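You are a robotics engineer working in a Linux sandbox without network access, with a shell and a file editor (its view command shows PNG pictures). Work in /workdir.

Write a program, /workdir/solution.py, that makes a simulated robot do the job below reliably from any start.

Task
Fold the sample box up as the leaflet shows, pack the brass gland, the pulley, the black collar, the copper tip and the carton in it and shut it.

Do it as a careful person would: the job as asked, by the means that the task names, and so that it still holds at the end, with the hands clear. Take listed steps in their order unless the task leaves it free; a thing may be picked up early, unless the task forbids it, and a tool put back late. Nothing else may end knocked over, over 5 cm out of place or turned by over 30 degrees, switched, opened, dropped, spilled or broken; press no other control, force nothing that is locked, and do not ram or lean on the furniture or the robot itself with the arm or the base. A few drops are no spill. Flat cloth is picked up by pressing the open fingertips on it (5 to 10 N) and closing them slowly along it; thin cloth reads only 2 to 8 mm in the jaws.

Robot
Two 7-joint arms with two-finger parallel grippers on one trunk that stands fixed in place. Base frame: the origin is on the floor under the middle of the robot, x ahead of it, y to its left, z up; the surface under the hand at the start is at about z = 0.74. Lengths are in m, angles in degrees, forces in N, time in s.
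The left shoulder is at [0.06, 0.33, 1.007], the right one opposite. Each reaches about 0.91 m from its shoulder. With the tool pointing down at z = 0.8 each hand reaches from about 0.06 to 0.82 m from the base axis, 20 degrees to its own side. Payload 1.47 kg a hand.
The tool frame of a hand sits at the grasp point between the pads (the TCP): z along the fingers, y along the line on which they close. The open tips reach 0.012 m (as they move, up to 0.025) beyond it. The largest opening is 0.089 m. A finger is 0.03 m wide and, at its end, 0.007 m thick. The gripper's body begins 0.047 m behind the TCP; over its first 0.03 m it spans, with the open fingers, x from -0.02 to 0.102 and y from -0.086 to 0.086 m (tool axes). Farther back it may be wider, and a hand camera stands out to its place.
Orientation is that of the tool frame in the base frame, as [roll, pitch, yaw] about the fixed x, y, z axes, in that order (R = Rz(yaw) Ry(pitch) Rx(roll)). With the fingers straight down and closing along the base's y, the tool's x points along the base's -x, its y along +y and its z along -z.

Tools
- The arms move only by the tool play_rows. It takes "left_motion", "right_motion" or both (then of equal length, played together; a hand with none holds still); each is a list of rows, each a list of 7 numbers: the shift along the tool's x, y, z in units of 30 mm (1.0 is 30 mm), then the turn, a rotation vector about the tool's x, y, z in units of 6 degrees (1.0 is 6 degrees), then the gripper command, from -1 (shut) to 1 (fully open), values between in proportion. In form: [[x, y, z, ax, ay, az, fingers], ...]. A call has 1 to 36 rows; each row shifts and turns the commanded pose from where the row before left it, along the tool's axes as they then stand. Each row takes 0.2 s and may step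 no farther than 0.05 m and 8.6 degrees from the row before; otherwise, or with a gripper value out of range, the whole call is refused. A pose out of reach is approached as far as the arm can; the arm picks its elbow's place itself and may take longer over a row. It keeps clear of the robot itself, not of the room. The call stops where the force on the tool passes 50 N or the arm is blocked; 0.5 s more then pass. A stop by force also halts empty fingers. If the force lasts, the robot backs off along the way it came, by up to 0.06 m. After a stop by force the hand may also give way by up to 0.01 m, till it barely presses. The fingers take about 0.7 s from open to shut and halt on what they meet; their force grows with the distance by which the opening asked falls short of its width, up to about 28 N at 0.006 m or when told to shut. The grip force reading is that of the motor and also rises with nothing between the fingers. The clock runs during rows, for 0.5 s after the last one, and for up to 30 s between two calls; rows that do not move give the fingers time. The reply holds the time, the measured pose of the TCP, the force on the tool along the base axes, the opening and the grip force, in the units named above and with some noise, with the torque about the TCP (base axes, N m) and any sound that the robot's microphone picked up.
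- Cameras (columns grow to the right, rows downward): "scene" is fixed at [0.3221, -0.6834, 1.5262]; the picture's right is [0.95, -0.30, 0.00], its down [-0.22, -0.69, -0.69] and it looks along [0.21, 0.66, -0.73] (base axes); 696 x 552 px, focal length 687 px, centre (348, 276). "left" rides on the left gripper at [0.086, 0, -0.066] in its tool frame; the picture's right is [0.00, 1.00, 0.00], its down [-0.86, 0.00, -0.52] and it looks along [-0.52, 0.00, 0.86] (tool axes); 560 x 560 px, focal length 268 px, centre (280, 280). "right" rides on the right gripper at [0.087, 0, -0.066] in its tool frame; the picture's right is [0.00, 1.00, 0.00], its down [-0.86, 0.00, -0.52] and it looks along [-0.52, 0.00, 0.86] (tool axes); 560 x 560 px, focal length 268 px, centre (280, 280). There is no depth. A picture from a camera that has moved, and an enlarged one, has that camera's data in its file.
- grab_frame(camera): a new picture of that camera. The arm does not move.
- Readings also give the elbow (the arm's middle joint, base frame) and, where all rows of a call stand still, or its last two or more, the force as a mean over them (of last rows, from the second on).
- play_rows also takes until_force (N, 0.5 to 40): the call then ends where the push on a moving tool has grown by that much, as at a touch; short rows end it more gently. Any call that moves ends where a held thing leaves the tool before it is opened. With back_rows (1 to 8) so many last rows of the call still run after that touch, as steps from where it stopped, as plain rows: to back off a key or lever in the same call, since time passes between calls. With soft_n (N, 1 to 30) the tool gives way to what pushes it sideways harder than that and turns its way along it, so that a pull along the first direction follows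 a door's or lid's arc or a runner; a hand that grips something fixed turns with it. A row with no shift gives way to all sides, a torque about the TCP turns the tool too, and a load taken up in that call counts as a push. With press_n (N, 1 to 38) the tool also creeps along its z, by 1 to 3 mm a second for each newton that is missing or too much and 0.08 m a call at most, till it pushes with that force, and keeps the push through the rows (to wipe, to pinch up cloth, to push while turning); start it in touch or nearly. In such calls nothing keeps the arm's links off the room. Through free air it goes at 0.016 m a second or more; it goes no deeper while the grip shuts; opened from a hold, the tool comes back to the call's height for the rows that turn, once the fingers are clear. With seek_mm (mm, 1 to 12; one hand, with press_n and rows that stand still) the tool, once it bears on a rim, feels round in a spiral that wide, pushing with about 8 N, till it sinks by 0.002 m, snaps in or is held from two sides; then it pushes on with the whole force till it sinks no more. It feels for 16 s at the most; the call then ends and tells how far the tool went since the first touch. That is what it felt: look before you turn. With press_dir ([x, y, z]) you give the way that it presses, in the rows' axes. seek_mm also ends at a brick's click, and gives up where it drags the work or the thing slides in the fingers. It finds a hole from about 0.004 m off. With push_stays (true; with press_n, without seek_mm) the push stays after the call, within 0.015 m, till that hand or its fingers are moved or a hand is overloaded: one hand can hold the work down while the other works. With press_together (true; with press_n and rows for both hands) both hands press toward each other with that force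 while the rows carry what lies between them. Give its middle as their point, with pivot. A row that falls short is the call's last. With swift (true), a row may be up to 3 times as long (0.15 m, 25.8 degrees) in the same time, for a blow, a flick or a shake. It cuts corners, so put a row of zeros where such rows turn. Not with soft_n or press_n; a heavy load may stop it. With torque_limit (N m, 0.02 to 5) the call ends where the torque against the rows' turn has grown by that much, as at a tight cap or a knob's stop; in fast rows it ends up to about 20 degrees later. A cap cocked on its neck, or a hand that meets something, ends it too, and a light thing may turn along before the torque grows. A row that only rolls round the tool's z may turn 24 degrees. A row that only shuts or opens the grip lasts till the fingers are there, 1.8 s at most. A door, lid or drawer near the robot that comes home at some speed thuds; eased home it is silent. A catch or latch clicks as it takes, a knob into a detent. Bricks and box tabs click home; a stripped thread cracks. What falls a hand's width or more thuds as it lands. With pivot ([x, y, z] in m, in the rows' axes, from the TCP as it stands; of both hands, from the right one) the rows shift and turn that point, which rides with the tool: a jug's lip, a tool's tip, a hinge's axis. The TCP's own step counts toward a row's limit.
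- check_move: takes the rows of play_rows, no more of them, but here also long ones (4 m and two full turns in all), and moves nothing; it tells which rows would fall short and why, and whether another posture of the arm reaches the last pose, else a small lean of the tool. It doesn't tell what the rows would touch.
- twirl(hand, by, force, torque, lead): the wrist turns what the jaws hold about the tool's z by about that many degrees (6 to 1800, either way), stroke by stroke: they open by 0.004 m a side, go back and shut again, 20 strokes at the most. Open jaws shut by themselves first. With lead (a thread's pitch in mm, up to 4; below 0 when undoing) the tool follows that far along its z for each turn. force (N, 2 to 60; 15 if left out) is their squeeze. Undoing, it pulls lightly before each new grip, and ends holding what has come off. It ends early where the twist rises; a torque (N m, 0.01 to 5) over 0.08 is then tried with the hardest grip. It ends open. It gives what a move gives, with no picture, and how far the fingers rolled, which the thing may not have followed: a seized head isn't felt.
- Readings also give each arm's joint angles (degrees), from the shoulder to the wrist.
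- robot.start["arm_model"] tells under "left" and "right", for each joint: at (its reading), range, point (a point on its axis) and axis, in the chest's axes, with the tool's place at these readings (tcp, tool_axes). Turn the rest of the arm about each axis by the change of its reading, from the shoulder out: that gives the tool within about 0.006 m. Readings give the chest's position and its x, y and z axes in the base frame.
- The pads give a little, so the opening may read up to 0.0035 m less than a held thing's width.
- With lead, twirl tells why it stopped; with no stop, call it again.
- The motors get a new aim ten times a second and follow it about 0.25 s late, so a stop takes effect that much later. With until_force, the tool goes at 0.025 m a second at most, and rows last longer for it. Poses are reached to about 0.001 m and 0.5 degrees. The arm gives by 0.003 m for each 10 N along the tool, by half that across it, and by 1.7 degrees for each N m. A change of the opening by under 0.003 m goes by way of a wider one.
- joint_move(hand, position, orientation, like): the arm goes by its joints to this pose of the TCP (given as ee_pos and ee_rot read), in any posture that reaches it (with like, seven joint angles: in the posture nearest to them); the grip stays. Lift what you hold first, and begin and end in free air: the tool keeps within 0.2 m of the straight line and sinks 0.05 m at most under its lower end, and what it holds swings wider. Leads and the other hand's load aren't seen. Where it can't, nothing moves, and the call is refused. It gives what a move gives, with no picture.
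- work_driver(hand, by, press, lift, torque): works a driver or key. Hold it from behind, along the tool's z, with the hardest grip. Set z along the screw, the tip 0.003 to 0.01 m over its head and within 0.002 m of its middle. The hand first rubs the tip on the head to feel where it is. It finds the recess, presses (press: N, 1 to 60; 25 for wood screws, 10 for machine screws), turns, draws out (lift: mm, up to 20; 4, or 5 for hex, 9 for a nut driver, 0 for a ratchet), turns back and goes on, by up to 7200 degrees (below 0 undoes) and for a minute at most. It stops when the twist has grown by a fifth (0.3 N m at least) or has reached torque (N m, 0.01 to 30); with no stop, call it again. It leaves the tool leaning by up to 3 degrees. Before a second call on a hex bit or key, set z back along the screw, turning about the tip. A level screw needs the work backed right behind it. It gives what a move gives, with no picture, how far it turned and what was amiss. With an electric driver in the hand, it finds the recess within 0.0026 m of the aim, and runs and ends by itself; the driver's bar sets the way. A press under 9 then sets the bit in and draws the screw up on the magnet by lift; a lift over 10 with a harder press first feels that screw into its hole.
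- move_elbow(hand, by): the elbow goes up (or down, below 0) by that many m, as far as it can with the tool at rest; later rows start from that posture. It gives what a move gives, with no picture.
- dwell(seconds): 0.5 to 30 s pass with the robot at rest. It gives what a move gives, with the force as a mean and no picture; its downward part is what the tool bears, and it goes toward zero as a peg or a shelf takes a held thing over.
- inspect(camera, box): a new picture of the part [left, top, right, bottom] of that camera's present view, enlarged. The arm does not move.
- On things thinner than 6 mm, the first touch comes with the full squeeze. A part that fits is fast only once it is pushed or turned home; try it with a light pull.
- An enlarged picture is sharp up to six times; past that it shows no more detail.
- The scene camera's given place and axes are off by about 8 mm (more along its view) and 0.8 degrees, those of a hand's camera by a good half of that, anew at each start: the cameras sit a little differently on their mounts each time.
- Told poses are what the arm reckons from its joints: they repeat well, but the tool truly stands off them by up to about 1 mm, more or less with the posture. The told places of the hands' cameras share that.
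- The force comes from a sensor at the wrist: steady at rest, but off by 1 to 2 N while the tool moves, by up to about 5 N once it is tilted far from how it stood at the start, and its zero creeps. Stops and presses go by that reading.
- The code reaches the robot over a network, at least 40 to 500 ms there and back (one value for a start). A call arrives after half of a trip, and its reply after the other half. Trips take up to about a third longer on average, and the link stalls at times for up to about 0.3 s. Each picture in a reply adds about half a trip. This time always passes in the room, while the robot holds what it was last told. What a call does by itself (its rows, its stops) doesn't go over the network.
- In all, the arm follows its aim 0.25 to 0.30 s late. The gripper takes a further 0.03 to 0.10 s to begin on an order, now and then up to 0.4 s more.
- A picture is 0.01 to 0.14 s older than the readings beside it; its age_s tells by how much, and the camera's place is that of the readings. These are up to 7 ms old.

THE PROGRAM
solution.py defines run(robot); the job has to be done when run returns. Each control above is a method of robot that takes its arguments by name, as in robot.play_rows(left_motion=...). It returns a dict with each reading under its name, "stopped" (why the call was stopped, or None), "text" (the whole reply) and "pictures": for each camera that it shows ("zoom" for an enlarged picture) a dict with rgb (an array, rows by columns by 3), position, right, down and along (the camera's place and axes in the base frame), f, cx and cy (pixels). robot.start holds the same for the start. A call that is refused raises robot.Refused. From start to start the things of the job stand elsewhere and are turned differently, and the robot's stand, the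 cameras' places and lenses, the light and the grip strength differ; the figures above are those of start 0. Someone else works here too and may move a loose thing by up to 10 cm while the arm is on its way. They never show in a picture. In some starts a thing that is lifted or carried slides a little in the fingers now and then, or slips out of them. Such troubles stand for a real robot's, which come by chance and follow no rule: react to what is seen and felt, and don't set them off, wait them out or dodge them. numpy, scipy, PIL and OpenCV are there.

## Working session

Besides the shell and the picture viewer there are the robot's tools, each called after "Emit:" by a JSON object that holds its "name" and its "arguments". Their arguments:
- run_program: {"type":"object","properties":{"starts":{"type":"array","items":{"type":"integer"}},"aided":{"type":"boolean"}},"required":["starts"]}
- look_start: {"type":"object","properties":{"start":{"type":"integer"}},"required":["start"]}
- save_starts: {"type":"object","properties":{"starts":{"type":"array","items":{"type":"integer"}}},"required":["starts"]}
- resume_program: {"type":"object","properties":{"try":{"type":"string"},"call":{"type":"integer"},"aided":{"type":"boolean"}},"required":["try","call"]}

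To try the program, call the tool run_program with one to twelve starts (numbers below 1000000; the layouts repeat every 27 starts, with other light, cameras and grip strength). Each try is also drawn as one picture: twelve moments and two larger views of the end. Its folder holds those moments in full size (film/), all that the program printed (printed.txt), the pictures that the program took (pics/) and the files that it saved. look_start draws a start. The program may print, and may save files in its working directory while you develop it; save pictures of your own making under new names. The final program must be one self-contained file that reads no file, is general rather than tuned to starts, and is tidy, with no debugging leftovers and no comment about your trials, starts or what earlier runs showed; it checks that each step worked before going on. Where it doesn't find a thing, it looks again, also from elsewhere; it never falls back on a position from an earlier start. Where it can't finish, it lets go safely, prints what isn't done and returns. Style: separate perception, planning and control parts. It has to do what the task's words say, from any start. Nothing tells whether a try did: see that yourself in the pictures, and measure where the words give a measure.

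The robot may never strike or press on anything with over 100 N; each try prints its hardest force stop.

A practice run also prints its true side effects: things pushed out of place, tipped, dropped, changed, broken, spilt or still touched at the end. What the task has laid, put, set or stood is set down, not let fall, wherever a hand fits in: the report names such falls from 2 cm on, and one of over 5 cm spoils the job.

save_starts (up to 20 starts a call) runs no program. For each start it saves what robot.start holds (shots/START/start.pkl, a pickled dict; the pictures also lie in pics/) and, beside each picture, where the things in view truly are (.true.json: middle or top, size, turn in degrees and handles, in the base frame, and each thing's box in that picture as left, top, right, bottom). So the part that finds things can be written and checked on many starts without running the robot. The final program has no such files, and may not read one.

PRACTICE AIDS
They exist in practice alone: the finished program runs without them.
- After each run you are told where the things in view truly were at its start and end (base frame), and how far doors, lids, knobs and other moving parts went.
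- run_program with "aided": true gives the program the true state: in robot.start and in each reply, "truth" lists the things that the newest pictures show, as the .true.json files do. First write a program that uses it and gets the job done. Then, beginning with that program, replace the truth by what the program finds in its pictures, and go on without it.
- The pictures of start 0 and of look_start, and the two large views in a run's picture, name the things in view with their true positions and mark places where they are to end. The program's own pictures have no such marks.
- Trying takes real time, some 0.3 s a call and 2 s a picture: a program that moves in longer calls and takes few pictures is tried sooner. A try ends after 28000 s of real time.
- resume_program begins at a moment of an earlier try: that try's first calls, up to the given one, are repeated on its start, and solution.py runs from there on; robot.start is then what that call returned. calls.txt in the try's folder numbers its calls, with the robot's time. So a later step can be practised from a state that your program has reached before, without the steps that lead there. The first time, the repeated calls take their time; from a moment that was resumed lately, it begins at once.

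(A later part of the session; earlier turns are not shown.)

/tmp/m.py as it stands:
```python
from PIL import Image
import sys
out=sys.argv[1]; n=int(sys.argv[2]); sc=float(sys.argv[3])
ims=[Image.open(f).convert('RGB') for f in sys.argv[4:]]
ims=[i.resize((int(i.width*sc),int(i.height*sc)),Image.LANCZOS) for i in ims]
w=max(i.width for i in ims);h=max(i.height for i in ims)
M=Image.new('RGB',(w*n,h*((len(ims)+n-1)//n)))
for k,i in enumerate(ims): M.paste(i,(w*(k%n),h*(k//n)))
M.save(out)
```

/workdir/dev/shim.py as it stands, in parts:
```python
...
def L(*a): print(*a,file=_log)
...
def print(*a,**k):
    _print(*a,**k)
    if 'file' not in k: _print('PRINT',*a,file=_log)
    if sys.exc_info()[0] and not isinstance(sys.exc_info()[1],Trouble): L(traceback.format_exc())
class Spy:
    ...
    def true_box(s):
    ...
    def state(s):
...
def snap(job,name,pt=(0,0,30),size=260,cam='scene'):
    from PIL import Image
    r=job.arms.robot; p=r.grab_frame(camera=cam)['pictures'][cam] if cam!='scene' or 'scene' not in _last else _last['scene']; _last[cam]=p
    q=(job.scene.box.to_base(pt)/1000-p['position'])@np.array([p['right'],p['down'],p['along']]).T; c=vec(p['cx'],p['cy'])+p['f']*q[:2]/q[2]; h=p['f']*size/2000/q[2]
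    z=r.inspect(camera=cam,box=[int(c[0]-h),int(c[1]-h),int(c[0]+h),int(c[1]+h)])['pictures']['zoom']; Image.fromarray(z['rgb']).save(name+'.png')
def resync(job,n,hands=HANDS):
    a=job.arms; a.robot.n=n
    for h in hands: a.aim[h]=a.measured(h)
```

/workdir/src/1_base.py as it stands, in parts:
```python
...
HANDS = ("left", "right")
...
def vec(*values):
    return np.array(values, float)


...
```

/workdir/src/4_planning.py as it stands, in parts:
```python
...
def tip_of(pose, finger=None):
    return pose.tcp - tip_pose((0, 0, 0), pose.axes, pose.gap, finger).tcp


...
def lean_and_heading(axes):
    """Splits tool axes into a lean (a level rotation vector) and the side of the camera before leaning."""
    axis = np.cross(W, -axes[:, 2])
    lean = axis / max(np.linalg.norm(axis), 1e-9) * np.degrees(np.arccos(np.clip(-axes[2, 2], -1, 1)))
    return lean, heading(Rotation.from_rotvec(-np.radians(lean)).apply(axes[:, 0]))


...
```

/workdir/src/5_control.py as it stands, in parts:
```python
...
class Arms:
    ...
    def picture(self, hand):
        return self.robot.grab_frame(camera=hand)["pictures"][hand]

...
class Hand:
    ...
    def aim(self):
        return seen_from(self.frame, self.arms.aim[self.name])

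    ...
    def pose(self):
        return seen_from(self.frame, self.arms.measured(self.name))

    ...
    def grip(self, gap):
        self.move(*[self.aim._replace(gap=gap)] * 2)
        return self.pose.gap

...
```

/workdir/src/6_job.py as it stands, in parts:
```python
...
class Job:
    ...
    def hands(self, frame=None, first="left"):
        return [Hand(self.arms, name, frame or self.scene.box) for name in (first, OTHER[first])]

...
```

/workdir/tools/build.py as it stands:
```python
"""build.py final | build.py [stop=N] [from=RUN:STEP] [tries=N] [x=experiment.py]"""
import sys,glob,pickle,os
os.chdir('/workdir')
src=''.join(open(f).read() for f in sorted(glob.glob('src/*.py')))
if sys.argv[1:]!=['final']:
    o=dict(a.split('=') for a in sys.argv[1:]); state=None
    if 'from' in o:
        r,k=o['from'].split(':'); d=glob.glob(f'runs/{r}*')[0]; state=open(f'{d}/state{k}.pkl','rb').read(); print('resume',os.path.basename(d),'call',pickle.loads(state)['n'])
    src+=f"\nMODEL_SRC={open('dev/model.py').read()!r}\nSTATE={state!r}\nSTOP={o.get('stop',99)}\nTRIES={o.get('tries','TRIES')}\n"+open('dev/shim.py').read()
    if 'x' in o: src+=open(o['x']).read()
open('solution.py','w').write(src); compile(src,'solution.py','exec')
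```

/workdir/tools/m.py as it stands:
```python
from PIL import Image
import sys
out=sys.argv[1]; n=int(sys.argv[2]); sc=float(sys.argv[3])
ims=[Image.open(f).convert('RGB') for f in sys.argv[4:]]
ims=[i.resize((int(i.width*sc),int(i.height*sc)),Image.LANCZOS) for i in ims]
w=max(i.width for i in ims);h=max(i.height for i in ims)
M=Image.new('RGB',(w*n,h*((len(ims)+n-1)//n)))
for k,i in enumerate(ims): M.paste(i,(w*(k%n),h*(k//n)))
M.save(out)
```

```bash
cd /workdir && cat > dev/x4.py <<'EOF'
def experiment(job):
    a=job.arms; sp=a.robot
    a.reply=sp.dwell(seconds=0.5); resync(job,0)
    snap(job,'s0',(-60,0,30),200)
    for h in HANDS: job.arms.picture(h)
    tb=sp.true_box(); job.scene.box=tb
    L('true',vec(*tb),sp.state())
    for H in job.hands(): L(H.name,tip_of(H.pose),'inner tip',tip_of(H.pose,U),H.pose.gap,a.reply[H.name+'_ft_force'],a.reply[H.name+'_joint angles'],lean_and_heading(H.pose.axes))
    L(sp.start['text'])
EOF
python3 tools/build.py from=072_start13:7 x=dev/x4.py
```

```text
resume 072_start13 call 177
```

Emit:
{"name": "resume_program", "arguments": {"try": "071_start13", "call": 181, "aided": true}}

```text
start 13: the program ran to its end; ended at 385 s after 5 calls; force stops 0; side effects: sample box inner is still touched; sample box left side is still touched; picture: runs/073_start13/film.png
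truly, at the start (base frame, m): sample box middle [0.599, -0.067, 0.741], turned -73.0 degrees; brass gland middle [0.643, 0.357, 0.753], turned -108.0 degrees; sample box inside top [0.601, -0.067, 0.743], turned -73.0 degrees; pulley middle [0.499, 0.159, 0.75], turned 112.0 degrees; black collar middle [0.394, 0.138, 0.749], turned -75.0 degrees; copper tip middle [0.647, -0.228, 0.755], turned -119.0 degrees; carton middle [0.46, -0.284, 0.751], turned 92.0 degrees; sample box inner wall middle [0.462, -0.109, 0.741], turned to 0.0 degrees (shut 90.0, open 0.0); sample box wall top middle [0.486, -0.101, 0.741], turned to -0.0 degrees (shut 90.0, open 0.0); sample box right front ear middle [0.54, -0.199, 0.741], turned to -0.0 degrees (shut 90.0, open 0.0); sample box front wall middle [0.511, -0.094, 0.741], turned to -0.0 degrees (shut 90.0, open 0.0); sample box left front ear middle [0.477, 0.01, 0.741], turned to -0.0 degrees (shut 90.0, open 0.0); sample box left side middle [0.567, 0.037, 0.741], turned to 0.0 degrees (shut 90.0, open 0.0); sample box right side middle [0.631, -0.172, 0.741], turned to 0.0 degrees (shut 90.0, open 0.0); sample box left back ear middle [0.655, 0.063, 0.741], turned to 0.0 degrees (shut 90.0, open 0.0); sample box right back ear middle [0.718, -0.145, 0.741], turned to 0.0 degrees (shut 90.0, open 0.0)
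truly, at the end (base frame, m): sample box middle [0.511, 0.0, 0.742], turned -89.0 degrees; sample box inside top [0.513, 0.0, 0.743], turned -89.0 degrees; pulley middle [0.504, 0.237, 0.75], turned 112.0 degrees; black collar middle [0.393, 0.236, 0.749], turned -75.0 degrees; copper tip middle [0.647, -0.228, 0.755], turned -119.0 degrees; carton middle [0.46, -0.284, 0.751], turned 92.0 degrees; sample box inner wall middle [0.461, -0.001, 0.799], turned to 67.4 degrees (shut 90.0, open 0.0); sample box wall top middle [0.439, -0.001, 0.79], turned to 10.5 degrees (shut 90.0, open 0.0); sample box left side middle [0.509, 0.087, 0.764], turned to 89.9 degrees (shut 90.0, open 0.0); sample box left back ear middle [0.574, 0.062, 0.764], turned to 93.6 degrees (shut 90.0, open 0.0); sample box front wall middle [0.44, -0.001, 0.764], turned to 86.2 degrees (shut 90.0, open 0.0); sample box right front ear middle [0.449, -0.067, 0.771], turned to 95.5 degrees (shut 90.0, open 0.0); sample box left front ear middle [0.447, 0.057, 0.764], turned to 94.9 degrees (shut 90.0, open 0.0); sample box back wall middle [0.603, 0.002, 0.742], turned to -0.0 degrees (shut 90.0, open 0.0); sample box right side middle [0.512, -0.093, 0.763], turned to 73.2 degrees (shut 90.0, open 0.0); sample box right back ear middle [0.576, -0.067, 0.77], turned to 94.9 degrees (shut 90.0, open 0.0)
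truly, parts that move: sample box inner wall turns from 90 (shut) to 0 (open) degrees: 0 at the start, 0 to 77.8 on the way, 67.4 at the end; sample box wall top turns from 90 (shut) to 0 (open) degrees: -0 at the start, -0 to 17 on the way, 10.5 at the end; sample box right front ear turns from 90 (shut) to 0 (open) degrees: -0 at the start, -24.7 to 172 on the way, 95.5 at the end; sample box front wall turns from 90 (shut) to 0 (open) degrees: -0 at the start, -0.2 to 86.2 on the way, 86.2 at the end; sample box left front ear turns from 90 (shut) to 0 (open) degrees: -0 at the start, -23.3 to 172 on the way, 94.9 at the end; sample box left side turns from 90 (shut) to 0 (open) degrees: 0 at the start, -0.1 to 145.3 on the way, 89.9 at the end; sample box right side turns from 90 (shut) to 0 (open) degrees: 0 at the start, -0.1 to 145.9 on the way, 73.2 at the end; sample box left back ear turns from 90 (shut) to 0 (open) degrees: 0 at the start, -23.3 to 172 on the way, 93.6 at the end
```

Emit:
{"name": "resume_program", "arguments": {"try": "071_start13", "call": 182, "aided": true}}

```text
start 13: the program ran to its end; ended at 389 s after 5 calls; force stops 0; side effects: sample box inner is still touched; sample box left side is still touched; picture: runs/074_start13/film.png
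truly, at the start (base frame, m): sample box middle [0.599, -0.067, 0.741], turned -73.0 degrees; brass gland middle [0.643, 0.357, 0.753], turned -108.0 degrees; sample box inside top [0.601, -0.067, 0.743], turned -73.0 degrees; pulley middle [0.499, 0.159, 0.75], turned 112.0 degrees; black collar middle [0.394, 0.138, 0.749], turned -75.0 degrees; copper tip middle [0.647, -0.228, 0.755], turned -119.0 degrees; carton middle [0.46, -0.284, 0.751], turned 92.0 degrees; sample box inner wall middle [0.462, -0.109, 0.741], turned to 0.0 degrees (shut 90.0, open 0.0); sample box wall top middle [0.486, -0.101, 0.741], turned to -0.0 degrees (shut 90.0, open 0.0); sample box right front ear middle [0.54, -0.199, 0.741], turned to -0.0 degrees (shut 90.0, open 0.0); sample box front wall middle [0.511, -0.094, 0.741], turned to -0.0 degrees (shut 90.0, open 0.0); sample box left front ear middle [0.477, 0.01, 0.741], turned to -0.0 degrees (shut 90.0, open 0.0); sample box left side middle [0.567, 0.037, 0.741], turned to 0.0 degrees (shut 90.0, open 0.0); sample box right side middle [0.631, -0.172, 0.741], turned to 0.0 degrees (shut 90.0, open 0.0); sample box left back ear middle [0.655, 0.063, 0.741], turned to 0.0 degrees (shut 90.0, open 0.0); sample box right back ear middle [0.718, -0.145, 0.741], turned to 0.0 degrees (shut 90.0, open 0.0)
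truly, at the end (base frame, m): sample box middle [0.509, 0.001, 0.742], turned -89.0 degrees; sample box inside top [0.511, 0.001, 0.743], turned -89.0 degrees; pulley middle [0.504, 0.237, 0.75], turned 112.0 degrees; black collar middle [0.393, 0.236, 0.749], turned -75.0 degrees; copper tip middle [0.647, -0.228, 0.755], turned -119.0 degrees; carton middle [0.46, -0.284, 0.751], turned 92.0 degrees; sample box wall top middle [0.431, 0.0, 0.789], turned to 14.1 degrees (shut 90.0, open 0.0); sample box inner wall middle [0.452, 0.0, 0.785], turned to 106.6 degrees (shut 90.0, open 0.0); sample box left side middle [0.508, 0.087, 0.764], turned to 90.7 degrees (shut 90.0, open 0.0); sample box front wall middle [0.435, 0.0, 0.764], turned to 78.0 degrees (shut 90.0, open 0.0); sample box left back ear middle [0.573, 0.062, 0.764], turned to 93.6 degrees (shut 90.0, open 0.0); sample box right front ear middle [0.444, -0.059, 0.765], turned to 89.1 degrees (shut 90.0, open 0.0); sample box left front ear middle [0.445, 0.058, 0.764], turned to 95.0 degrees (shut 90.0, open 0.0); sample box right side middle [0.51, -0.087, 0.764], turned to 87.4 degrees (shut 90.0, open 0.0); sample box back wall middle [0.601, 0.002, 0.742], turned to -0.0 degrees (shut 90.0, open 0.0); sample box right back ear middle [0.573, -0.061, 0.765], turned to 94.9 degrees (shut 90.0, open 0.0)
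truly, parts that move: sample box inner wall turns from 90 (shut) to 0 (open) degrees: 0 at the start, 0 to 106.6 on the way, 106.6 at the end; sample box wall top turns from 90 (shut) to 0 (open) degrees: -0 at the start, -0 to 14.1 on the way, 14.1 at the end; sample box right front ear turns from 90 (shut) to 0 (open) degrees: -0 at the start, -0 to 95.5 on the way, 89.1 at the end; sample box front wall turns from 90 (shut) to 0 (open) degrees: -0 at the start, -0 to 86.1 on the way, 78 at the end; sample box left front ear turns from 90 (shut) to 0 (open) degrees: -0 at the start, -0 to 95.6 on the way, 95 at the end; sample box left side turns from 90 (shut) to 0 (open) degrees: 0 at the start, 0 to 90.7 on the way, 90.7 at the end; sample box right side turns from 90 (shut) to 0 (open) degrees: 0 at the start, 0 to 87.4 on the way, 87.4 at the end; sample box left back ear turns from 90 (shut) to 0 (open) degrees: 0 at the start, 0 to 93.6 on the way, 93.6 at the end
```

```bash
cd /workdir && for r in 073 074; do cut -c1-220 runs/${r}*/log.txt | grep -v -E '^(chest|left_|right_(tor|elb|grip))'; done
```

```text
true [511.    0.    0.9] iw=67 wt=10 ls=90 lbe=94 fw=86 rfe=96 lfe=95 rs=73 rbe=95 box(0,0;0.0)
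left [26.3 86.6 22. ] inner tip [26.3 88.2 22. ] 3.2 [0.7, -0.4, 1.3] [19.2, 36.5, 6.3, 95.4, 2.9, 61.9, 23.9] (array([ 0.1, 14.9, -0. ]), np.float64(-0.02660144139893755))
right [-58.9 -14.6  53.8] inner tip [-38.2 -14.6  64. ] 46.0 [-1.0, 0.9, 1.3] [93.1, 18.0, -50.8, 139.0, -22.9, 11.2, 157.0] (array([  0. , -26.2,   0. ]), np.float64(-90.13679569174244))
time_s: 380.3
right_ee_pos: [0.442, -0.0153, 0.8146]
right_ee_rot: [-153.8, 0.1, -89.2]
right_ft_force: [-1.3, 0.6, 0.9]
right_finger_gap: 0.046
right_joint angles: [93.0, 18.0, -50.6, 138.9, -22.8, 11.3, 157.0]
right joints allow a turn about the tool's z of: [80.0, -350.0]
true [509.    1.    0.8] wt=14 iw=107 ls=91 fw=78 lbe=94 rfe=89 lfe=95 rs=87 rbe=95 box(0,0;0.0)
left [27.  86.1 22.1] inner tip [27.  87.5 22.1] 2.8 [0.2, 0.8, 0.9] [19.5, 36.4, 6.1, 95.3, 2.5, 62.1, 24.2] (array([ 0.6, 14.9, -0. ]), np.float64(-0.10920469533733096))
right [-62.6 -14.1  37.1] inner tip [-46.7 -14.2  42.5] 33.6 [0.3, -0.1, 2.8] [79.3, 17.6, -36.4, 135.6, -9.0, 16.9, 143.2] (array([ -0.1, -18.6,   0. ]), np.float64(-90.33074510497205))
time_s: 385.0
right_ee_pos: [0.4388, -0.0141, 0.8003]
right_ee_rot: [-161.3, -0.1, -89.5]
right_ft_force: [-0.1, 0.8, 2.9]
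right_finger_gap: 0.0336
right_joint angles: [79.6, 17.7, -36.6, 135.7, -9.2, 16.8, 143.5]
right joints allow a turn about the tool's z of: [80.0, -350.0]
stopped in row 19 (right hand): the held thing left the tool; the commanded pose is now the measured one
```

```bash
cd /workdir && cat > dev/x4.py <<'EOF'
def experiment(job):
    a=job.arms; sp=a.robot
    L(sp.start['text'])
    a.reply=sp.dwell(seconds=0.5); resync(job,0)
    snap(job,'s0',(-60,0,30),200)
    for h in HANDS: job.arms.picture(h)
    tb=sp.true_box(); job.scene.box=tb
    L('true',vec(*tb),sp.state())
    for H in job.hands(): L(H.name,tip_of(H.pose),'inner tip',tip_of(H.pose,U),H.pose.gap,a.reply[H.name+'_ft_force'],a.reply[H.name+'_joint angles'],lean_and_heading(H.pose.axes))
    R=job.hands()[1]
    for k in range(4): R.grip(0)
    snap(job,'s1',(-60,0,30),200)
EOF
python3 tools/build.py from=072_start13:7 x=dev/x4.py
```

```text
resume 072_start13 call 177
```

Emit:
{"name": "resume_program", "arguments": {"try": "071_start13", "call": 183, "aided": true}}

```text
start 13: the program ran to its end; ended at 398 s after 10 calls; force stops 0; side effects: sample box front is still touched; sample box inner is still touched; sample box left side is still touched; picture: runs/075_start13/film.png
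truly, at the start (base frame, m): sample box middle [0.599, -0.067, 0.741], turned -73.0 degrees; brass gland middle [0.643, 0.357, 0.753], turned -108.0 degrees; sample box inside top [0.601, -0.067, 0.743], turned -73.0 degrees; pulley middle [0.499, 0.159, 0.75], turned 112.0 degrees; black collar middle [0.394, 0.138, 0.749], turned -75.0 degrees; copper tip middle [0.647, -0.228, 0.755], turned -119.0 degrees; carton middle [0.46, -0.284, 0.751], turned 92.0 degrees; sample box inner wall middle [0.462, -0.109, 0.741], turned to 0.0 degrees (shut 90.0, open 0.0); sample box wall top middle [0.486, -0.101, 0.741], turned to -0.0 degrees (shut 90.0, open 0.0); sample box right front ear middle [0.54, -0.199, 0.741], turned to -0.0 degrees (shut 90.0, open 0.0); sample box front wall middle [0.511, -0.094, 0.741], turned to -0.0 degrees (shut 90.0, open 0.0); sample box left front ear middle [0.477, 0.01, 0.741], turned to -0.0 degrees (shut 90.0, open 0.0); sample box left side middle [0.567, 0.037, 0.741], turned to 0.0 degrees (shut 90.0, open 0.0); sample box right side middle [0.631, -0.172, 0.741], turned to 0.0 degrees (shut 90.0, open 0.0); sample box left back ear middle [0.655, 0.063, 0.741], turned to 0.0 degrees (shut 90.0, open 0.0); sample box right back ear middle [0.718, -0.145, 0.741], turned to 0.0 degrees (shut 90.0, open 0.0)
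truly, at the end (base frame, m): sample box middle [0.51, 0.001, 0.742], turned -89.0 degrees; sample box inside top [0.511, 0.001, 0.743], turned -89.0 degrees; pulley middle [0.504, 0.237, 0.75], turned 112.0 degrees; black collar middle [0.393, 0.236, 0.749], turned -75.0 degrees; copper tip middle [0.647, -0.228, 0.755], turned -119.0 degrees; carton middle [0.46, -0.284, 0.751], turned 92.0 degrees; sample box wall top middle [0.444, 0.0, 0.788], turned to 58.5 degrees (shut 90.0, open 0.0); sample box inner wall middle [0.447, 0.0, 0.768], turned to 120.8 degrees (shut 90.0, open 0.0); sample box front wall middle [0.441, 0.0, 0.764], turned to 90.6 degrees (shut 90.0, open 0.0); sample box left side middle [0.508, 0.087, 0.764], turned to 90.9 degrees (shut 90.0, open 0.0); sample box left back ear middle [0.573, 0.063, 0.764], turned to 93.6 degrees (shut 90.0, open 0.0); sample box right front ear middle [0.445, -0.059, 0.765], turned to 90.0 degrees (shut 90.0, open 0.0); sample box right side middle [0.511, -0.087, 0.764], turned to 87.7 degrees (shut 90.0, open 0.0); sample box back wall middle [0.601, 0.002, 0.742], turned to -0.1 degrees (shut 90.0, open 0.0); sample box right back ear middle [0.574, -0.06, 0.765], turned to 94.9 degrees (shut 90.0, open 0.0); sample box left lid wing middle [0.689, 0.102, 0.742], turned to 0.0 degrees (shut 90.0, open 0.0)
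truly, parts that move: sample box inner wall turns from 90 (shut) to 0 (open) degrees: 0 at the start, 0 to 128 on the way, 120.8 at the end; sample box wall top turns from 90 (shut) to 0 (open) degrees: -0 at the start, -0 to 58.5 on the way, 58.5 at the end; sample box right front ear turns from 90 (shut) to 0 (open) degrees: -0 at the start, -0 to 95.5 on the way, 90 at the end; sample box front wall turns from 90 (shut) to 0 (open) degrees: -0 at the start, -0 to 90.7 on the way, 90.6 at the end; sample box left front ear turns from 90 (shut) to 0 (open) degrees: -0 at the start, -0 to 98.1 on the way, 90.9 at the end; sample box left side turns from 90 (shut) to 0 (open) degrees: 0 at the start, 0 to 92.2 on the way, 90.9 at the end; sample box right side turns from 90 (shut) to 0 (open) degrees: 0 at the start, 0 to 87.7 on the way, 87.7 at the end; sample box left back ear turns from 90 (shut) to 0 (open) degrees: 0 at the start, 0 to 93.6 on the way, 93.6 at the end
```

```bash
cd /workdir && for r in 075; do cut -c1-220 runs/${r}*/log.txt | grep -v -E '^(chest|left_|right_(tor|elb))'; done; python3 tools/m.py /tmp/a.png 2 0.8 runs/074_start13/s0.png runs/075_start13/s0.png
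```

```text
time_s: 388.4
right_ee_pos: [0.4523, -0.0141, 0.7947]
right_ee_rot: [-178.8, 0.6, -89.1]
right_ft_force: [3.0, -0.6, 20.4]
right_finger_gap: 0.0268
right_gripper_force: 22.7
right_joint angles: [59.1, 21.8, -20.6, 121.6, 12.0, 37.1, 119.6]
right joints allow a turn about the tool's z of: [90.0, -340.0]
true [509.    1.    0.8] wt=39 iw=125 fw=90 ls=91 lbe=94 rfe=90 rs=87 rbe=95 box(0,0;0.0)
left [26.7 85.9 22. ] inner tip [26.7 87.5 22.1] 3.2 [-0.6, -0.8, 0.7] [19.8, 36.5, 6.0, 95.2, 2.2, 62.2, 24.8] (array([ 1. , 14.8, -0. ]), np.float64(0.12638552462029562))
right [-57.5 -13.9  28.8] inner tip [-44.9 -13.9  28.9] 25.2 [2.3, -1.2, 19.3] [58.6, 22.1, -20.2, 121.1, 12.6, 38.0, 119.0] (array([ 0.6, -0.4,  0. ]), np.float64(-89.93283952772073))
5 394s R(-65,-14,20)g10.0 F(-3,1,7)   wt=53 box(0,0;0.0)  
6 395s R(-65,-14,19)g9.2 F(-3,1,6)   wt=58 iw=122 box(0,0;0.1)  
7 396s R(-65,-14,19)g9.2 F(-3,1,6)    box(1,-0;0.1)  
8 398s R(-65,-14,19)g9.2 F(-3,1,6)    box(1,-0;0.1)  
```

View /tmp/a.png

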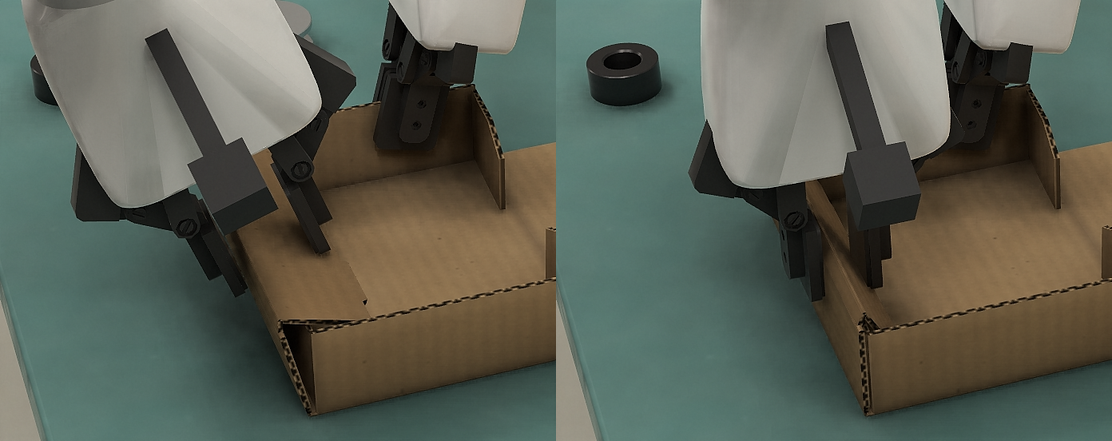

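```bash
cd /workdir && cat > dev/x4.py <<'EOF'
def experiment(job):
    a=job.arms; sp=a.robot
    resync(job,0); a.aim['right']=a.aim['right']._replace(gap=0); a.aim['left']=a.aim['left']._replace(gap=0)
    R=job.hands()[1]
    for k in range(6): R.grip(0); L(a.reply['right_gripper_force'])
EOF
python3 tools/build.py from=072_start13:7 x=dev/x4.py
```

```text
resume 072_start13 call 177
```

Emit:
{"name": "resume_program", "arguments": {"try": "071_start13", "call": 183, "aided": true}}

```text
start 13: the program ran to its end; ended at 398 s after 6 calls; force stops 0; side effects: sample box front is still touched; sample box inner is still touched; sample box left side is still touched; picture: runs/076_start13/film.png
truly, at the start (base frame, m): sample box middle [0.599, -0.067, 0.741], turned -73.0 degrees; brass gland middle [0.643, 0.357, 0.753], turned -108.0 degrees; sample box inside top [0.601, -0.067, 0.743], turned -73.0 degrees; pulley middle [0.499, 0.159, 0.75], turned 112.0 degrees; black collar middle [0.394, 0.138, 0.749], turned -75.0 degrees; copper tip middle [0.647, -0.228, 0.755], turned -119.0 degrees; carton middle [0.46, -0.284, 0.751], turned 92.0 degrees; sample box inner wall middle [0.462, -0.109, 0.741], turned to 0.0 degrees (shut 90.0, open 0.0); sample box wall top middle [0.486, -0.101, 0.741], turned to -0.0 degrees (shut 90.0, open 0.0); sample box right front ear middle [0.54, -0.199, 0.741], turned to -0.0 degrees (shut 90.0, open 0.0); sample box front wall middle [0.511, -0.094, 0.741], turned to -0.0 degrees (shut 90.0, open 0.0); sample box left front ear middle [0.477, 0.01, 0.741], turned to -0.0 degrees (shut 90.0, open 0.0); sample box left side middle [0.567, 0.037, 0.741], turned to 0.0 degrees (shut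 90.0, open 0.0); sample box right side middle [0.631, -0.172, 0.741], turned to 0.0 degrees (shut 90.0, open 0.0); sample box left back ear middle [0.655, 0.063, 0.741], turned to 0.0 degrees (shut 90.0, open 0.0); sample box right back ear middle [0.718, -0.145, 0.741], turned to 0.0 degrees (shut 90.0, open 0.0)
truly, at the end (base frame, m): sample box middle [0.51, 0.001, 0.742], turned -89.0 degrees; sample box inside top [0.511, 0.001, 0.743], turned -89.0 degrees; pulley middle [0.504, 0.237, 0.75], turned 112.0 degrees; black collar middle [0.393, 0.236, 0.749], turned -75.0 degrees; copper tip middle [0.647, -0.228, 0.755], turned -119.0 degrees; carton middle [0.46, -0.284, 0.751], turned 92.0 degrees; sample box wall top middle [0.444, 0.0, 0.788], turned to 58.5 degrees (shut 90.0, open 0.0); sample box inner wall middle [0.447, 0.0, 0.768], turned to 120.8 degrees (shut 90.0, open 0.0); sample box front wall middle [0.441, 0.0, 0.764], turned to 90.6 degrees (shut 90.0, open 0.0); sample box left side middle [0.508, 0.087, 0.764], turned to 90.9 degrees (shut 90.0, open 0.0); sample box left back ear middle [0.573, 0.063, 0.764], turned to 93.6 degrees (shut 90.0, open 0.0); sample box right front ear middle [0.445, -0.059, 0.765], turned to 90.0 degrees (shut 90.0, open 0.0); sample box left front ear middle [0.443, 0.058, 0.764], turned to 90.0 degrees (shut 90.0, open 0.0); sample box right side middle [0.511, -0.087, 0.764], turned to 87.7 degrees (shut 90.0, open 0.0); sample box back wall middle [0.601, 0.002, 0.742], turned to -0.1 degrees (shut 90.0, open 0.0); sample box right back ear middle [0.574, -0.06, 0.765], turned to 94.9 degrees (shut 90.0, open 0.0)
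truly, parts that move: sample box inner wall turns from 90 (shut) to 0 (open) degrees: 0 at the start, 0 to 127.7 on the way, 120.8 at the end; sample box wall top turns from 90 (shut) to 0 (open) degrees: -0 at the start, -0 to 58.5 on the way, 58.5 at the end; sample box right front ear turns from 90 (shut) to 0 (open) degrees: -0 at the start, -0 to 95.5 on the way, 90 at the end; sample box front wall turns from 90 (shut) to 0 (open) degrees: -0 at the start, -0 to 90.7 on the way, 90.6 at the end; sample box left front ear turns from 90 (shut) to 0 (open) degrees: -0 at the start, -0 to 98.1 on the way, 90 at the end; sample box left side turns from 90 (shut) to 0 (open) degrees: 0 at the start, 0 to 92.2 on the way, 90.9 at the end; sample box right side turns from 90 (shut) to 0 (open) degrees: 0 at the start, 0 to 87.7 on the way, 87.7 at the end; sample box left back ear turns from 90 (shut) to 0 (open) degrees: 0 at the start, 0 to 93.6 on the way, 93.6 at the end
```

```bash
cd /workdir && cut -c1-220 runs/076*/log.txt; for d in runs/065* runs/070*; do echo $d; sed -n '/^## 7 /,/^## 8 /p' $d/log.txt | sed -n '9,12p' | cut -c1-130; done
```

```text
1 390s R(-61,-12,29)g25.2 F(2,-2,19)   wt=10 iw=128 fw=90 ls=92 lbe=94 rfe=90 lfe=96 rs=85 box(-4,2;-0.4)  
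23.4
2 391s R(-65,-12,24)g18.0 F(0,1,12)   wt=30 lfe=91 box(-4,2;-0.4)  
23.4
3 393s R(-68,-12,20)g10.4 F(-2,1,7)   wt=52 iw=124 rs=87 box(-4,2;-0.4)  
22.8
4 395s R(-69,-12,19)g9.2 F(-3,1,6)   wt=57 iw=122 box(-4,2;-0.3)  
20.0
5 396s R(-69,-12,19)g9.2 F(-3,1,6)    box(-3,2;-0.3)  
19.5
6 397s R(-69,-12,19)g9.2 F(-3,1,6)    box(-3,2;-0.3)  
19.9
runs/065_start0
161 321s R(-62,-14,26)g15.2 F(-0,-3,14)   wt=27 iw=132 rfe=90 lfe=90 rs=89 box(1,2;-0.0)  
162 322s R(-63,-14,25)g14.0 F(-1,-3,13)   wt=33 box(1,2;0.2)  
163 324s L(25,88,22)g30.0   wt=36 iw=129 box(1,2;0.2)  
164 325s L(41,88,80)g30.0   wt=39 box(1,2;-0.4)  
runs/065_start4
186 341s R(-61,-14,25)g16.0 F(-0,-4,16)   wt=26 iw=134 rfe=90 lfe=90 rs=89 box(0,1;0.2)  
187 342s R(-62,-14,24)g15.0 F(-0,-2,13)   wt=33 iw=131 box(0,1;-0.0)  
188 343s L(26,87,23)g29.9   wt=40 iw=129 box(0,1;-0.0)  
189 344s L(41,87,80)g29.9   wt=47 iw=126 box(0,1;0.1)  
runs/065_start5
167 304s R(-63,-14,26)g15.9 F(-3,-4,16)   wt=27 iw=131 rfe=90 lfe=90 rs=88 box(-0,-0;0.1)  
168 306s R(-64,-15,25)g14.0 F(-3,-3,13)   wt=36 iw=129 box(-0,-0;0.1)  
169 308s L(25,87,22)g30.0   wt=44 iw=127 box(-0,-0;0.1)  
170 309s L(41,87,80)g30.0   wt=50 iw=125 box(1,-0;-0.0)  
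runs/065_start6
190 352s R(-62,-15,26)g14.9 F(-3,-4,15)   wt=30 iw=131 rfe=90 lfe=90 rs=88 box(-0,0;0.2)  
191 353s R(-64,-15,25)g13.2 F(-3,-3,12)   wt=39 iw=128 box(-0,0;0.2)  
192 354s L(25,87,22)g30.0   wt=46 iw=126 box(-0,0;0.2)  
193 356s L(40,87,80)g30.0   wt=53 iw=124 box(1,0;0.1)  
runs/070_start10
198 372s R(-62,-14,27)g16.8 F(-2,-2,14)   wt=30 iw=127 rfe=90 lfe=91 rs=86 box(1,1;-0.2)  
199 373s R(-65,-14,23)g11.3 F(-2,-2,10)   wt=48 iw=125 box(1,1;-0.2)  
200 374s L(25,87,23)g30.0   wt=56 iw=123 box(1,1;0.3)  
201 376s L(41,87,80)g30.0   wt=58 iw=121 rs=88 box(1,1;0.3)  
runs/070_start7
182 370s R(-63,-14,25)g16.1 F(-1,-2,15)   wt=29 iw=131 rfe=90 lfe=90 rs=88 box(0,1;0.0)  
183 371s R(-64,-14,23)g13.2 F(-2,-2,13)   wt=40 iw=128 box(0,1;0.0)  
184 372s L(25,87,22)g30.0   wt=47 iw=126 box(0,1;0.0)  
185 374s L(40,87,80)g30.0   wt=55 iw=123 box(0,1;0.1)  
runs/070_start8
194 354s R(-62,-13,26)g15.2 F(-2,-3,15) J[65,22,-27,123,16,38,116]   wt=28 iw=132 rfe=90 lfe=90 rs=88 box(1,-0;-0.0)  
195 355s R(-63,-13,25)g14.1 F(-2,-2,14)   wt=33 iw=130 box(1,-0;-0.0)  
196 356s L(25,86,22)g30.0   wt=36 box(1,-0;-0.0)  
197 357s L(40,87,80)g30.0   wt=40 iw=128 box(1,-0;-0.1)  
runs/070_start9
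218 426s R(-62,-14,25)g14.3 F(-2,-3,17)   wt=30 iw=132 rfe=90 lfe=90 rs=90 box(1,1;0.0)  
219 427s R(-63,-14,24)g13.6 F(-1,-3,14)   wt=36 iw=130 box(0,1;0.0)  
220 429s L(25,87,22)g29.9   wt=41 iw=128 box(1,1;0.0)  
221 430s L(41,87,80)g29.9   wt=48 iw=126 box(1,1;0.1)  
```

```bash
cd /workdir; ls pics | head; ls runs/00[1-3]*/ | head -40
```

```text
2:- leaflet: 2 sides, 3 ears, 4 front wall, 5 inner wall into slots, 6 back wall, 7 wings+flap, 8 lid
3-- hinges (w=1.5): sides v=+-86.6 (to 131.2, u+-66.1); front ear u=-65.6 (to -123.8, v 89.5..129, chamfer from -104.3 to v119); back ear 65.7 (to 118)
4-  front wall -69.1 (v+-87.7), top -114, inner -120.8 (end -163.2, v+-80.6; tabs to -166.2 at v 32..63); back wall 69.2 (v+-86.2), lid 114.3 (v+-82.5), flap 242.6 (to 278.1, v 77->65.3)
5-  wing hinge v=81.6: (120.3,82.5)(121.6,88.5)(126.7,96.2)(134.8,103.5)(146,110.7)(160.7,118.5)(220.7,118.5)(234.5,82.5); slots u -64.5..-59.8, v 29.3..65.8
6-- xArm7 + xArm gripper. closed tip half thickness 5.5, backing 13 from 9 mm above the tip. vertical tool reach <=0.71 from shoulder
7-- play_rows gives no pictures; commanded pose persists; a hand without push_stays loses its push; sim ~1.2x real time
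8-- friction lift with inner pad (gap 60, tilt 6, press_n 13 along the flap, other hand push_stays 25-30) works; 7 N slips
--
calls.txt
film
film.png
pics
printed.txt
solution.py
z0.png
z1.png
z2.png
z3.png
z4.png
z5.png
z6.png
z7.png
zr0.png
zr1.png
```

```bash
cd /workdir && ls runs/001*/ runs/002*/ | tr '\n' ' '; python3 -c "
from PIL import Image; import glob
for f in sorted(glob.glob('runs/00[12]*/z*.png')): print(f, Image.open(f).size)"
```

```text
runs/002_start0/: calls.txt film film.png pics printed.txt solution.py z0.png z1.png z2.png z3.png z4.png z5.png z6.png z7.png zr0.png zr1.png runs/002_start0/z0.png (696, 552)
runs/002_start0/z1.png (696, 552)
runs/002_start0/z2.png (696, 552)
runs/002_start0/z3.png (696, 552)
runs/002_start0/z4.png (696, 552)
runs/002_start0/z5.png (696, 552)
runs/002_start0/z6.png (696, 552)
runs/002_start0/z7.png (696, 552)
runs/002_start0/zr0.png (560, 560)
runs/002_start0/zr1.png (560, 560)ls: cannot access 'runs/001*/': No such file or directory
```

```bash
cd /workdir && python3 tools/m.py /tmp/a.png 5 0.4 runs/002_start0/z[0-7].png runs/002_start0/zr*.png
```

```text
(no output)
```

View /tmp/a.png

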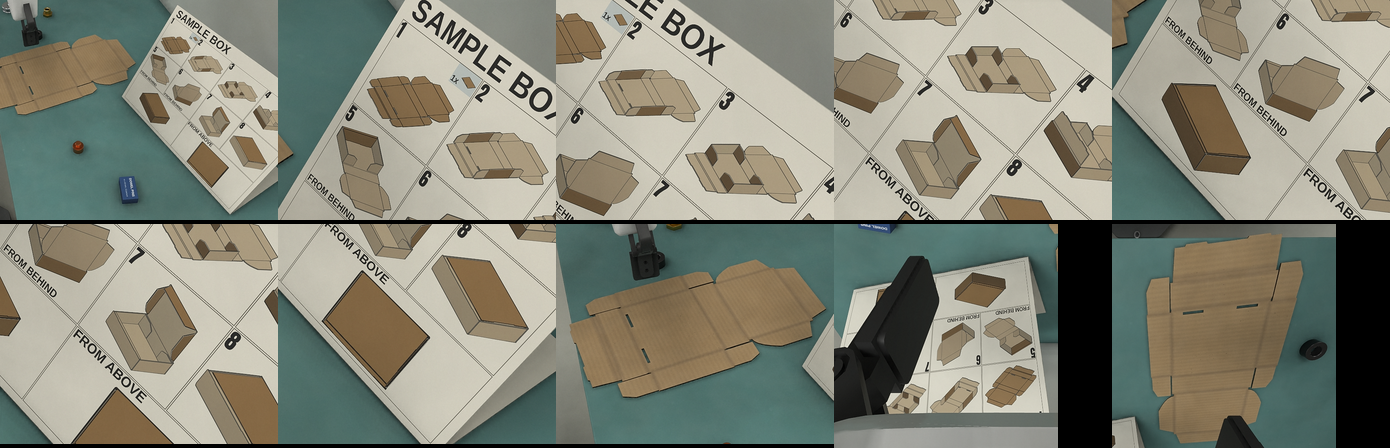

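```bash
cd /workdir && grep -n "^def \|^class " src/3_perception.py; sed -n '/^def fit_box/,/^def search_box/p' src/3_perception.py; sed -n '/^def measure_fold/,/^$/p' src/3_perception.py | head -40
```

```text
9:class Grid:
28:def filled(shape, point_sets):
37:def grown(mask, radius):
41:def sample(image, pixels):
46:class Eye:
65:class View:
123:def outline_edges(view, solids, score, search):
165:def edge_points(solids, edges):
173:def fit_outline(views, scores, model, start, spread, searches):
196:def best_match(grid, image, template_of, yaws, allowed=True):
208:def fused(views, images, grid, height):
214:def search_box(views, folds, yaws=range(0, 360, 3)):
227:def fit_box(views, place, folds, loose=(), searches=(16, 8, 4, 3)):
239:def measure_fold(views, place, folds, name):
250:def calibrate(views, place, doubt):
266:def find_table(views, blank):
292:def search_part(views, name, grid, table, others):
309:def fit_part(view, name, place, floor=0.0):
def fit_box(views, place, folds, loose=(), searches=(16, 8, 4, 3)):
    """Refines the box's place and the angles of the `loose` creases."""
    mounts = [view.eye.mount for view in views]

    def model(values):
        solids = joined(box_solids({**folds, **dict(zip(loose, values[3:]))}))
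        return [Place(*values[:3]).to_base(solid) for solid in solids], mounts
    fit = fit_outline(views, [view.card_score() for view in views], model, [*place, *(folds[n] for n in loose)],
                      [6, 6, 3] + [6] * len(loose), searches)
    return Place(*fit.values[:3]), dict(zip(loose, fit.values[3:])), fit


def measure_fold(views, place, folds, name):
    """The angle of one crease at which the box covers most card and least table; in doubt, the expected one."""
    scores = [view.card_score() for view in views]

    def merit(angle):
        solids = [place.to_base(solid) for solid in joined(box_solids({**folds, name: angle}))]
        return (sum(score[view.silhouette(solids) > 0].sum() for view, score in zip(views, scores))
                - 2 * abs(angle - folds.get(name, 0)))
    return max(range(0, 109, 4), key=merit)


def calibrate(views, place, doubt):
    """Finds the flat blank's place together with the errors of the cameras' mounts."""
    eyes = list(dict.fromkeys(view.eye for view in views))
    solids = joined(box_solids({}))

    def model(values):
        mounts = dict(zip(eyes, values[3:].reshape(-1, 6)))
        return [Place(*values[:3]).to_base(solid) for solid in solids], [mounts[view.eye] for view in views]
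    fit = fit_outline(views, [view.card_score() for view in views], model,
                      np.concatenate([place] + [eye.mount for eye in eyes]),
                      [20, 20, 10] + ([doubt] * 3 + [doubt / 8] * 3) * len(eyes), (16, 10, 5, 3, 3))
    for eye, mount in zip(eyes, fit.values[3:].reshape(-1, 6)):
        eye.mount = mount
    return Place(*fit.values[:3]), fit


def find_table(views, blank):
    """The table's rims, and the outlines of large things that stand on it."""
    grid = Grid(100, 1200, -800, 800, 4)
    votes = [view.on_plane(view.is_table(), grid, 0) > 0.5 for view in views]
    seen = sum(view.on_plane(view.clear, grid, 0) > 0.99 for view in views)
    _, labels, stats, _ = cv2.connectedComponentsWithStats(
        cv2.morphologyEx((sum(votes) > 0.4 * seen).astype(np.uint8), cv2.MORPH_OPEN, np.ones((5, 5))))
    top = np.isin(labels, 1 + np.flatnonzero(stats[1:, cv2.CC_STAT_AREA] > 1000))
    if top.sum() < 10000:
        return None
    columns, rows = top.sum(0) > 20, top.sum(1) > 20
    near = np.percentile(np.where(top, grid.x, np.inf).min(0)[columns], 35)
    far = np.percentile(np.where(top, grid.x, -np.inf).max(0)[columns], 75)
    right = np.percentile(np.where(top, grid.y, np.inf).min(1)[rows], 20)
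    left = np.percentile(np.where(top, grid.y, -np.inf).max(1)[rows], 80)
    hidden = (seen > 0) & (sum(votes) == 0) & ~grown(grid.fill(map(blank.to_base, joined(box_solids({})))), 2)
    hidden &= (grid.x > near + 20) & (grid.x < far - 30) & (grid.y > right + 20) & (grid.y < left - 20)
    cores = cv2.morphologyEx(hidden.astype(np.uint8), cv2.MORPH_OPEN, np.ones((19, 19)))
    count, labels = cv2.connectedComponents(cores)
    obstacles = []
    for k in range(1, count):
        whole = hidden & grown(labels == k, 8)
        obstacles.append(cv2.convexHull(np.float32([grid.x[whole], grid.y[whole]]).T)[:, 0].astype(float))
    return Table(near, far, right, left, obstacles)


def search_part(views, name, grid, table, others):
    """A part's rough place on the table, by its colour and size; None if it isn't there."""
    part = PARTS[name]
    stamp = Grid.around((0, 0), 48, grid.cell)
    colour = fused(views, [view.part_score(name) for view in views], grid, part.face) * ~grown(grid.fill(others), 1)
    allowed = (grid.x > table.near) & (grid.x < table.far - 60) & (grid.y > table.right + 40) & (grid.y < table.left - 40)
    allowed &= ~grown(grid.fill(table.obstacles), 3)

    def template(yaw):
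        inside = stamp.fill([Place(0, 0, yaw).to_base(prism(part.outline, 0, 0))]) > 0
        ring = grown(inside, round(12 / grid.cell)) & ~inside
        inside &= np.hypot(stamp.x, stamp.y) >= part.bore / 2
        return inside / inside.sum() - ring / ring.sum()
    score, place = best_match(grid, colour, template, np.arange(0, part.period or 1, 7.5), allowed)
    return place if score > 0.45 else None


def fit_part(view, name, place, floor=0.0):
    """Refines a part's place in a view from nearly above it."""
    score, period = view.thing_score(view.eye.card if floor else view.eye.table), PARTS[name].period
    fits = [fit_outline([view], [score], lambda values: (part_solids(name, Place(*values), floor), [view.eye.mount]),
                        place._replace(yaw=place.yaw + turned), [8, 8, 15 if period else 0.01], (8, 4, 3))
            for turned in ((0, -20, 20) if period else (0,))]
    fit = max(fits, key=lambda fit: fit.agreement - 0.2 * fit.error)
    return Place(*fit.values), fit


def measure_fold(views, place, folds, name):
    """The angle of one crease at which the box covers most card and least table; in doubt, the expected one."""
    scores = [view.card_score() for view in views]
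```

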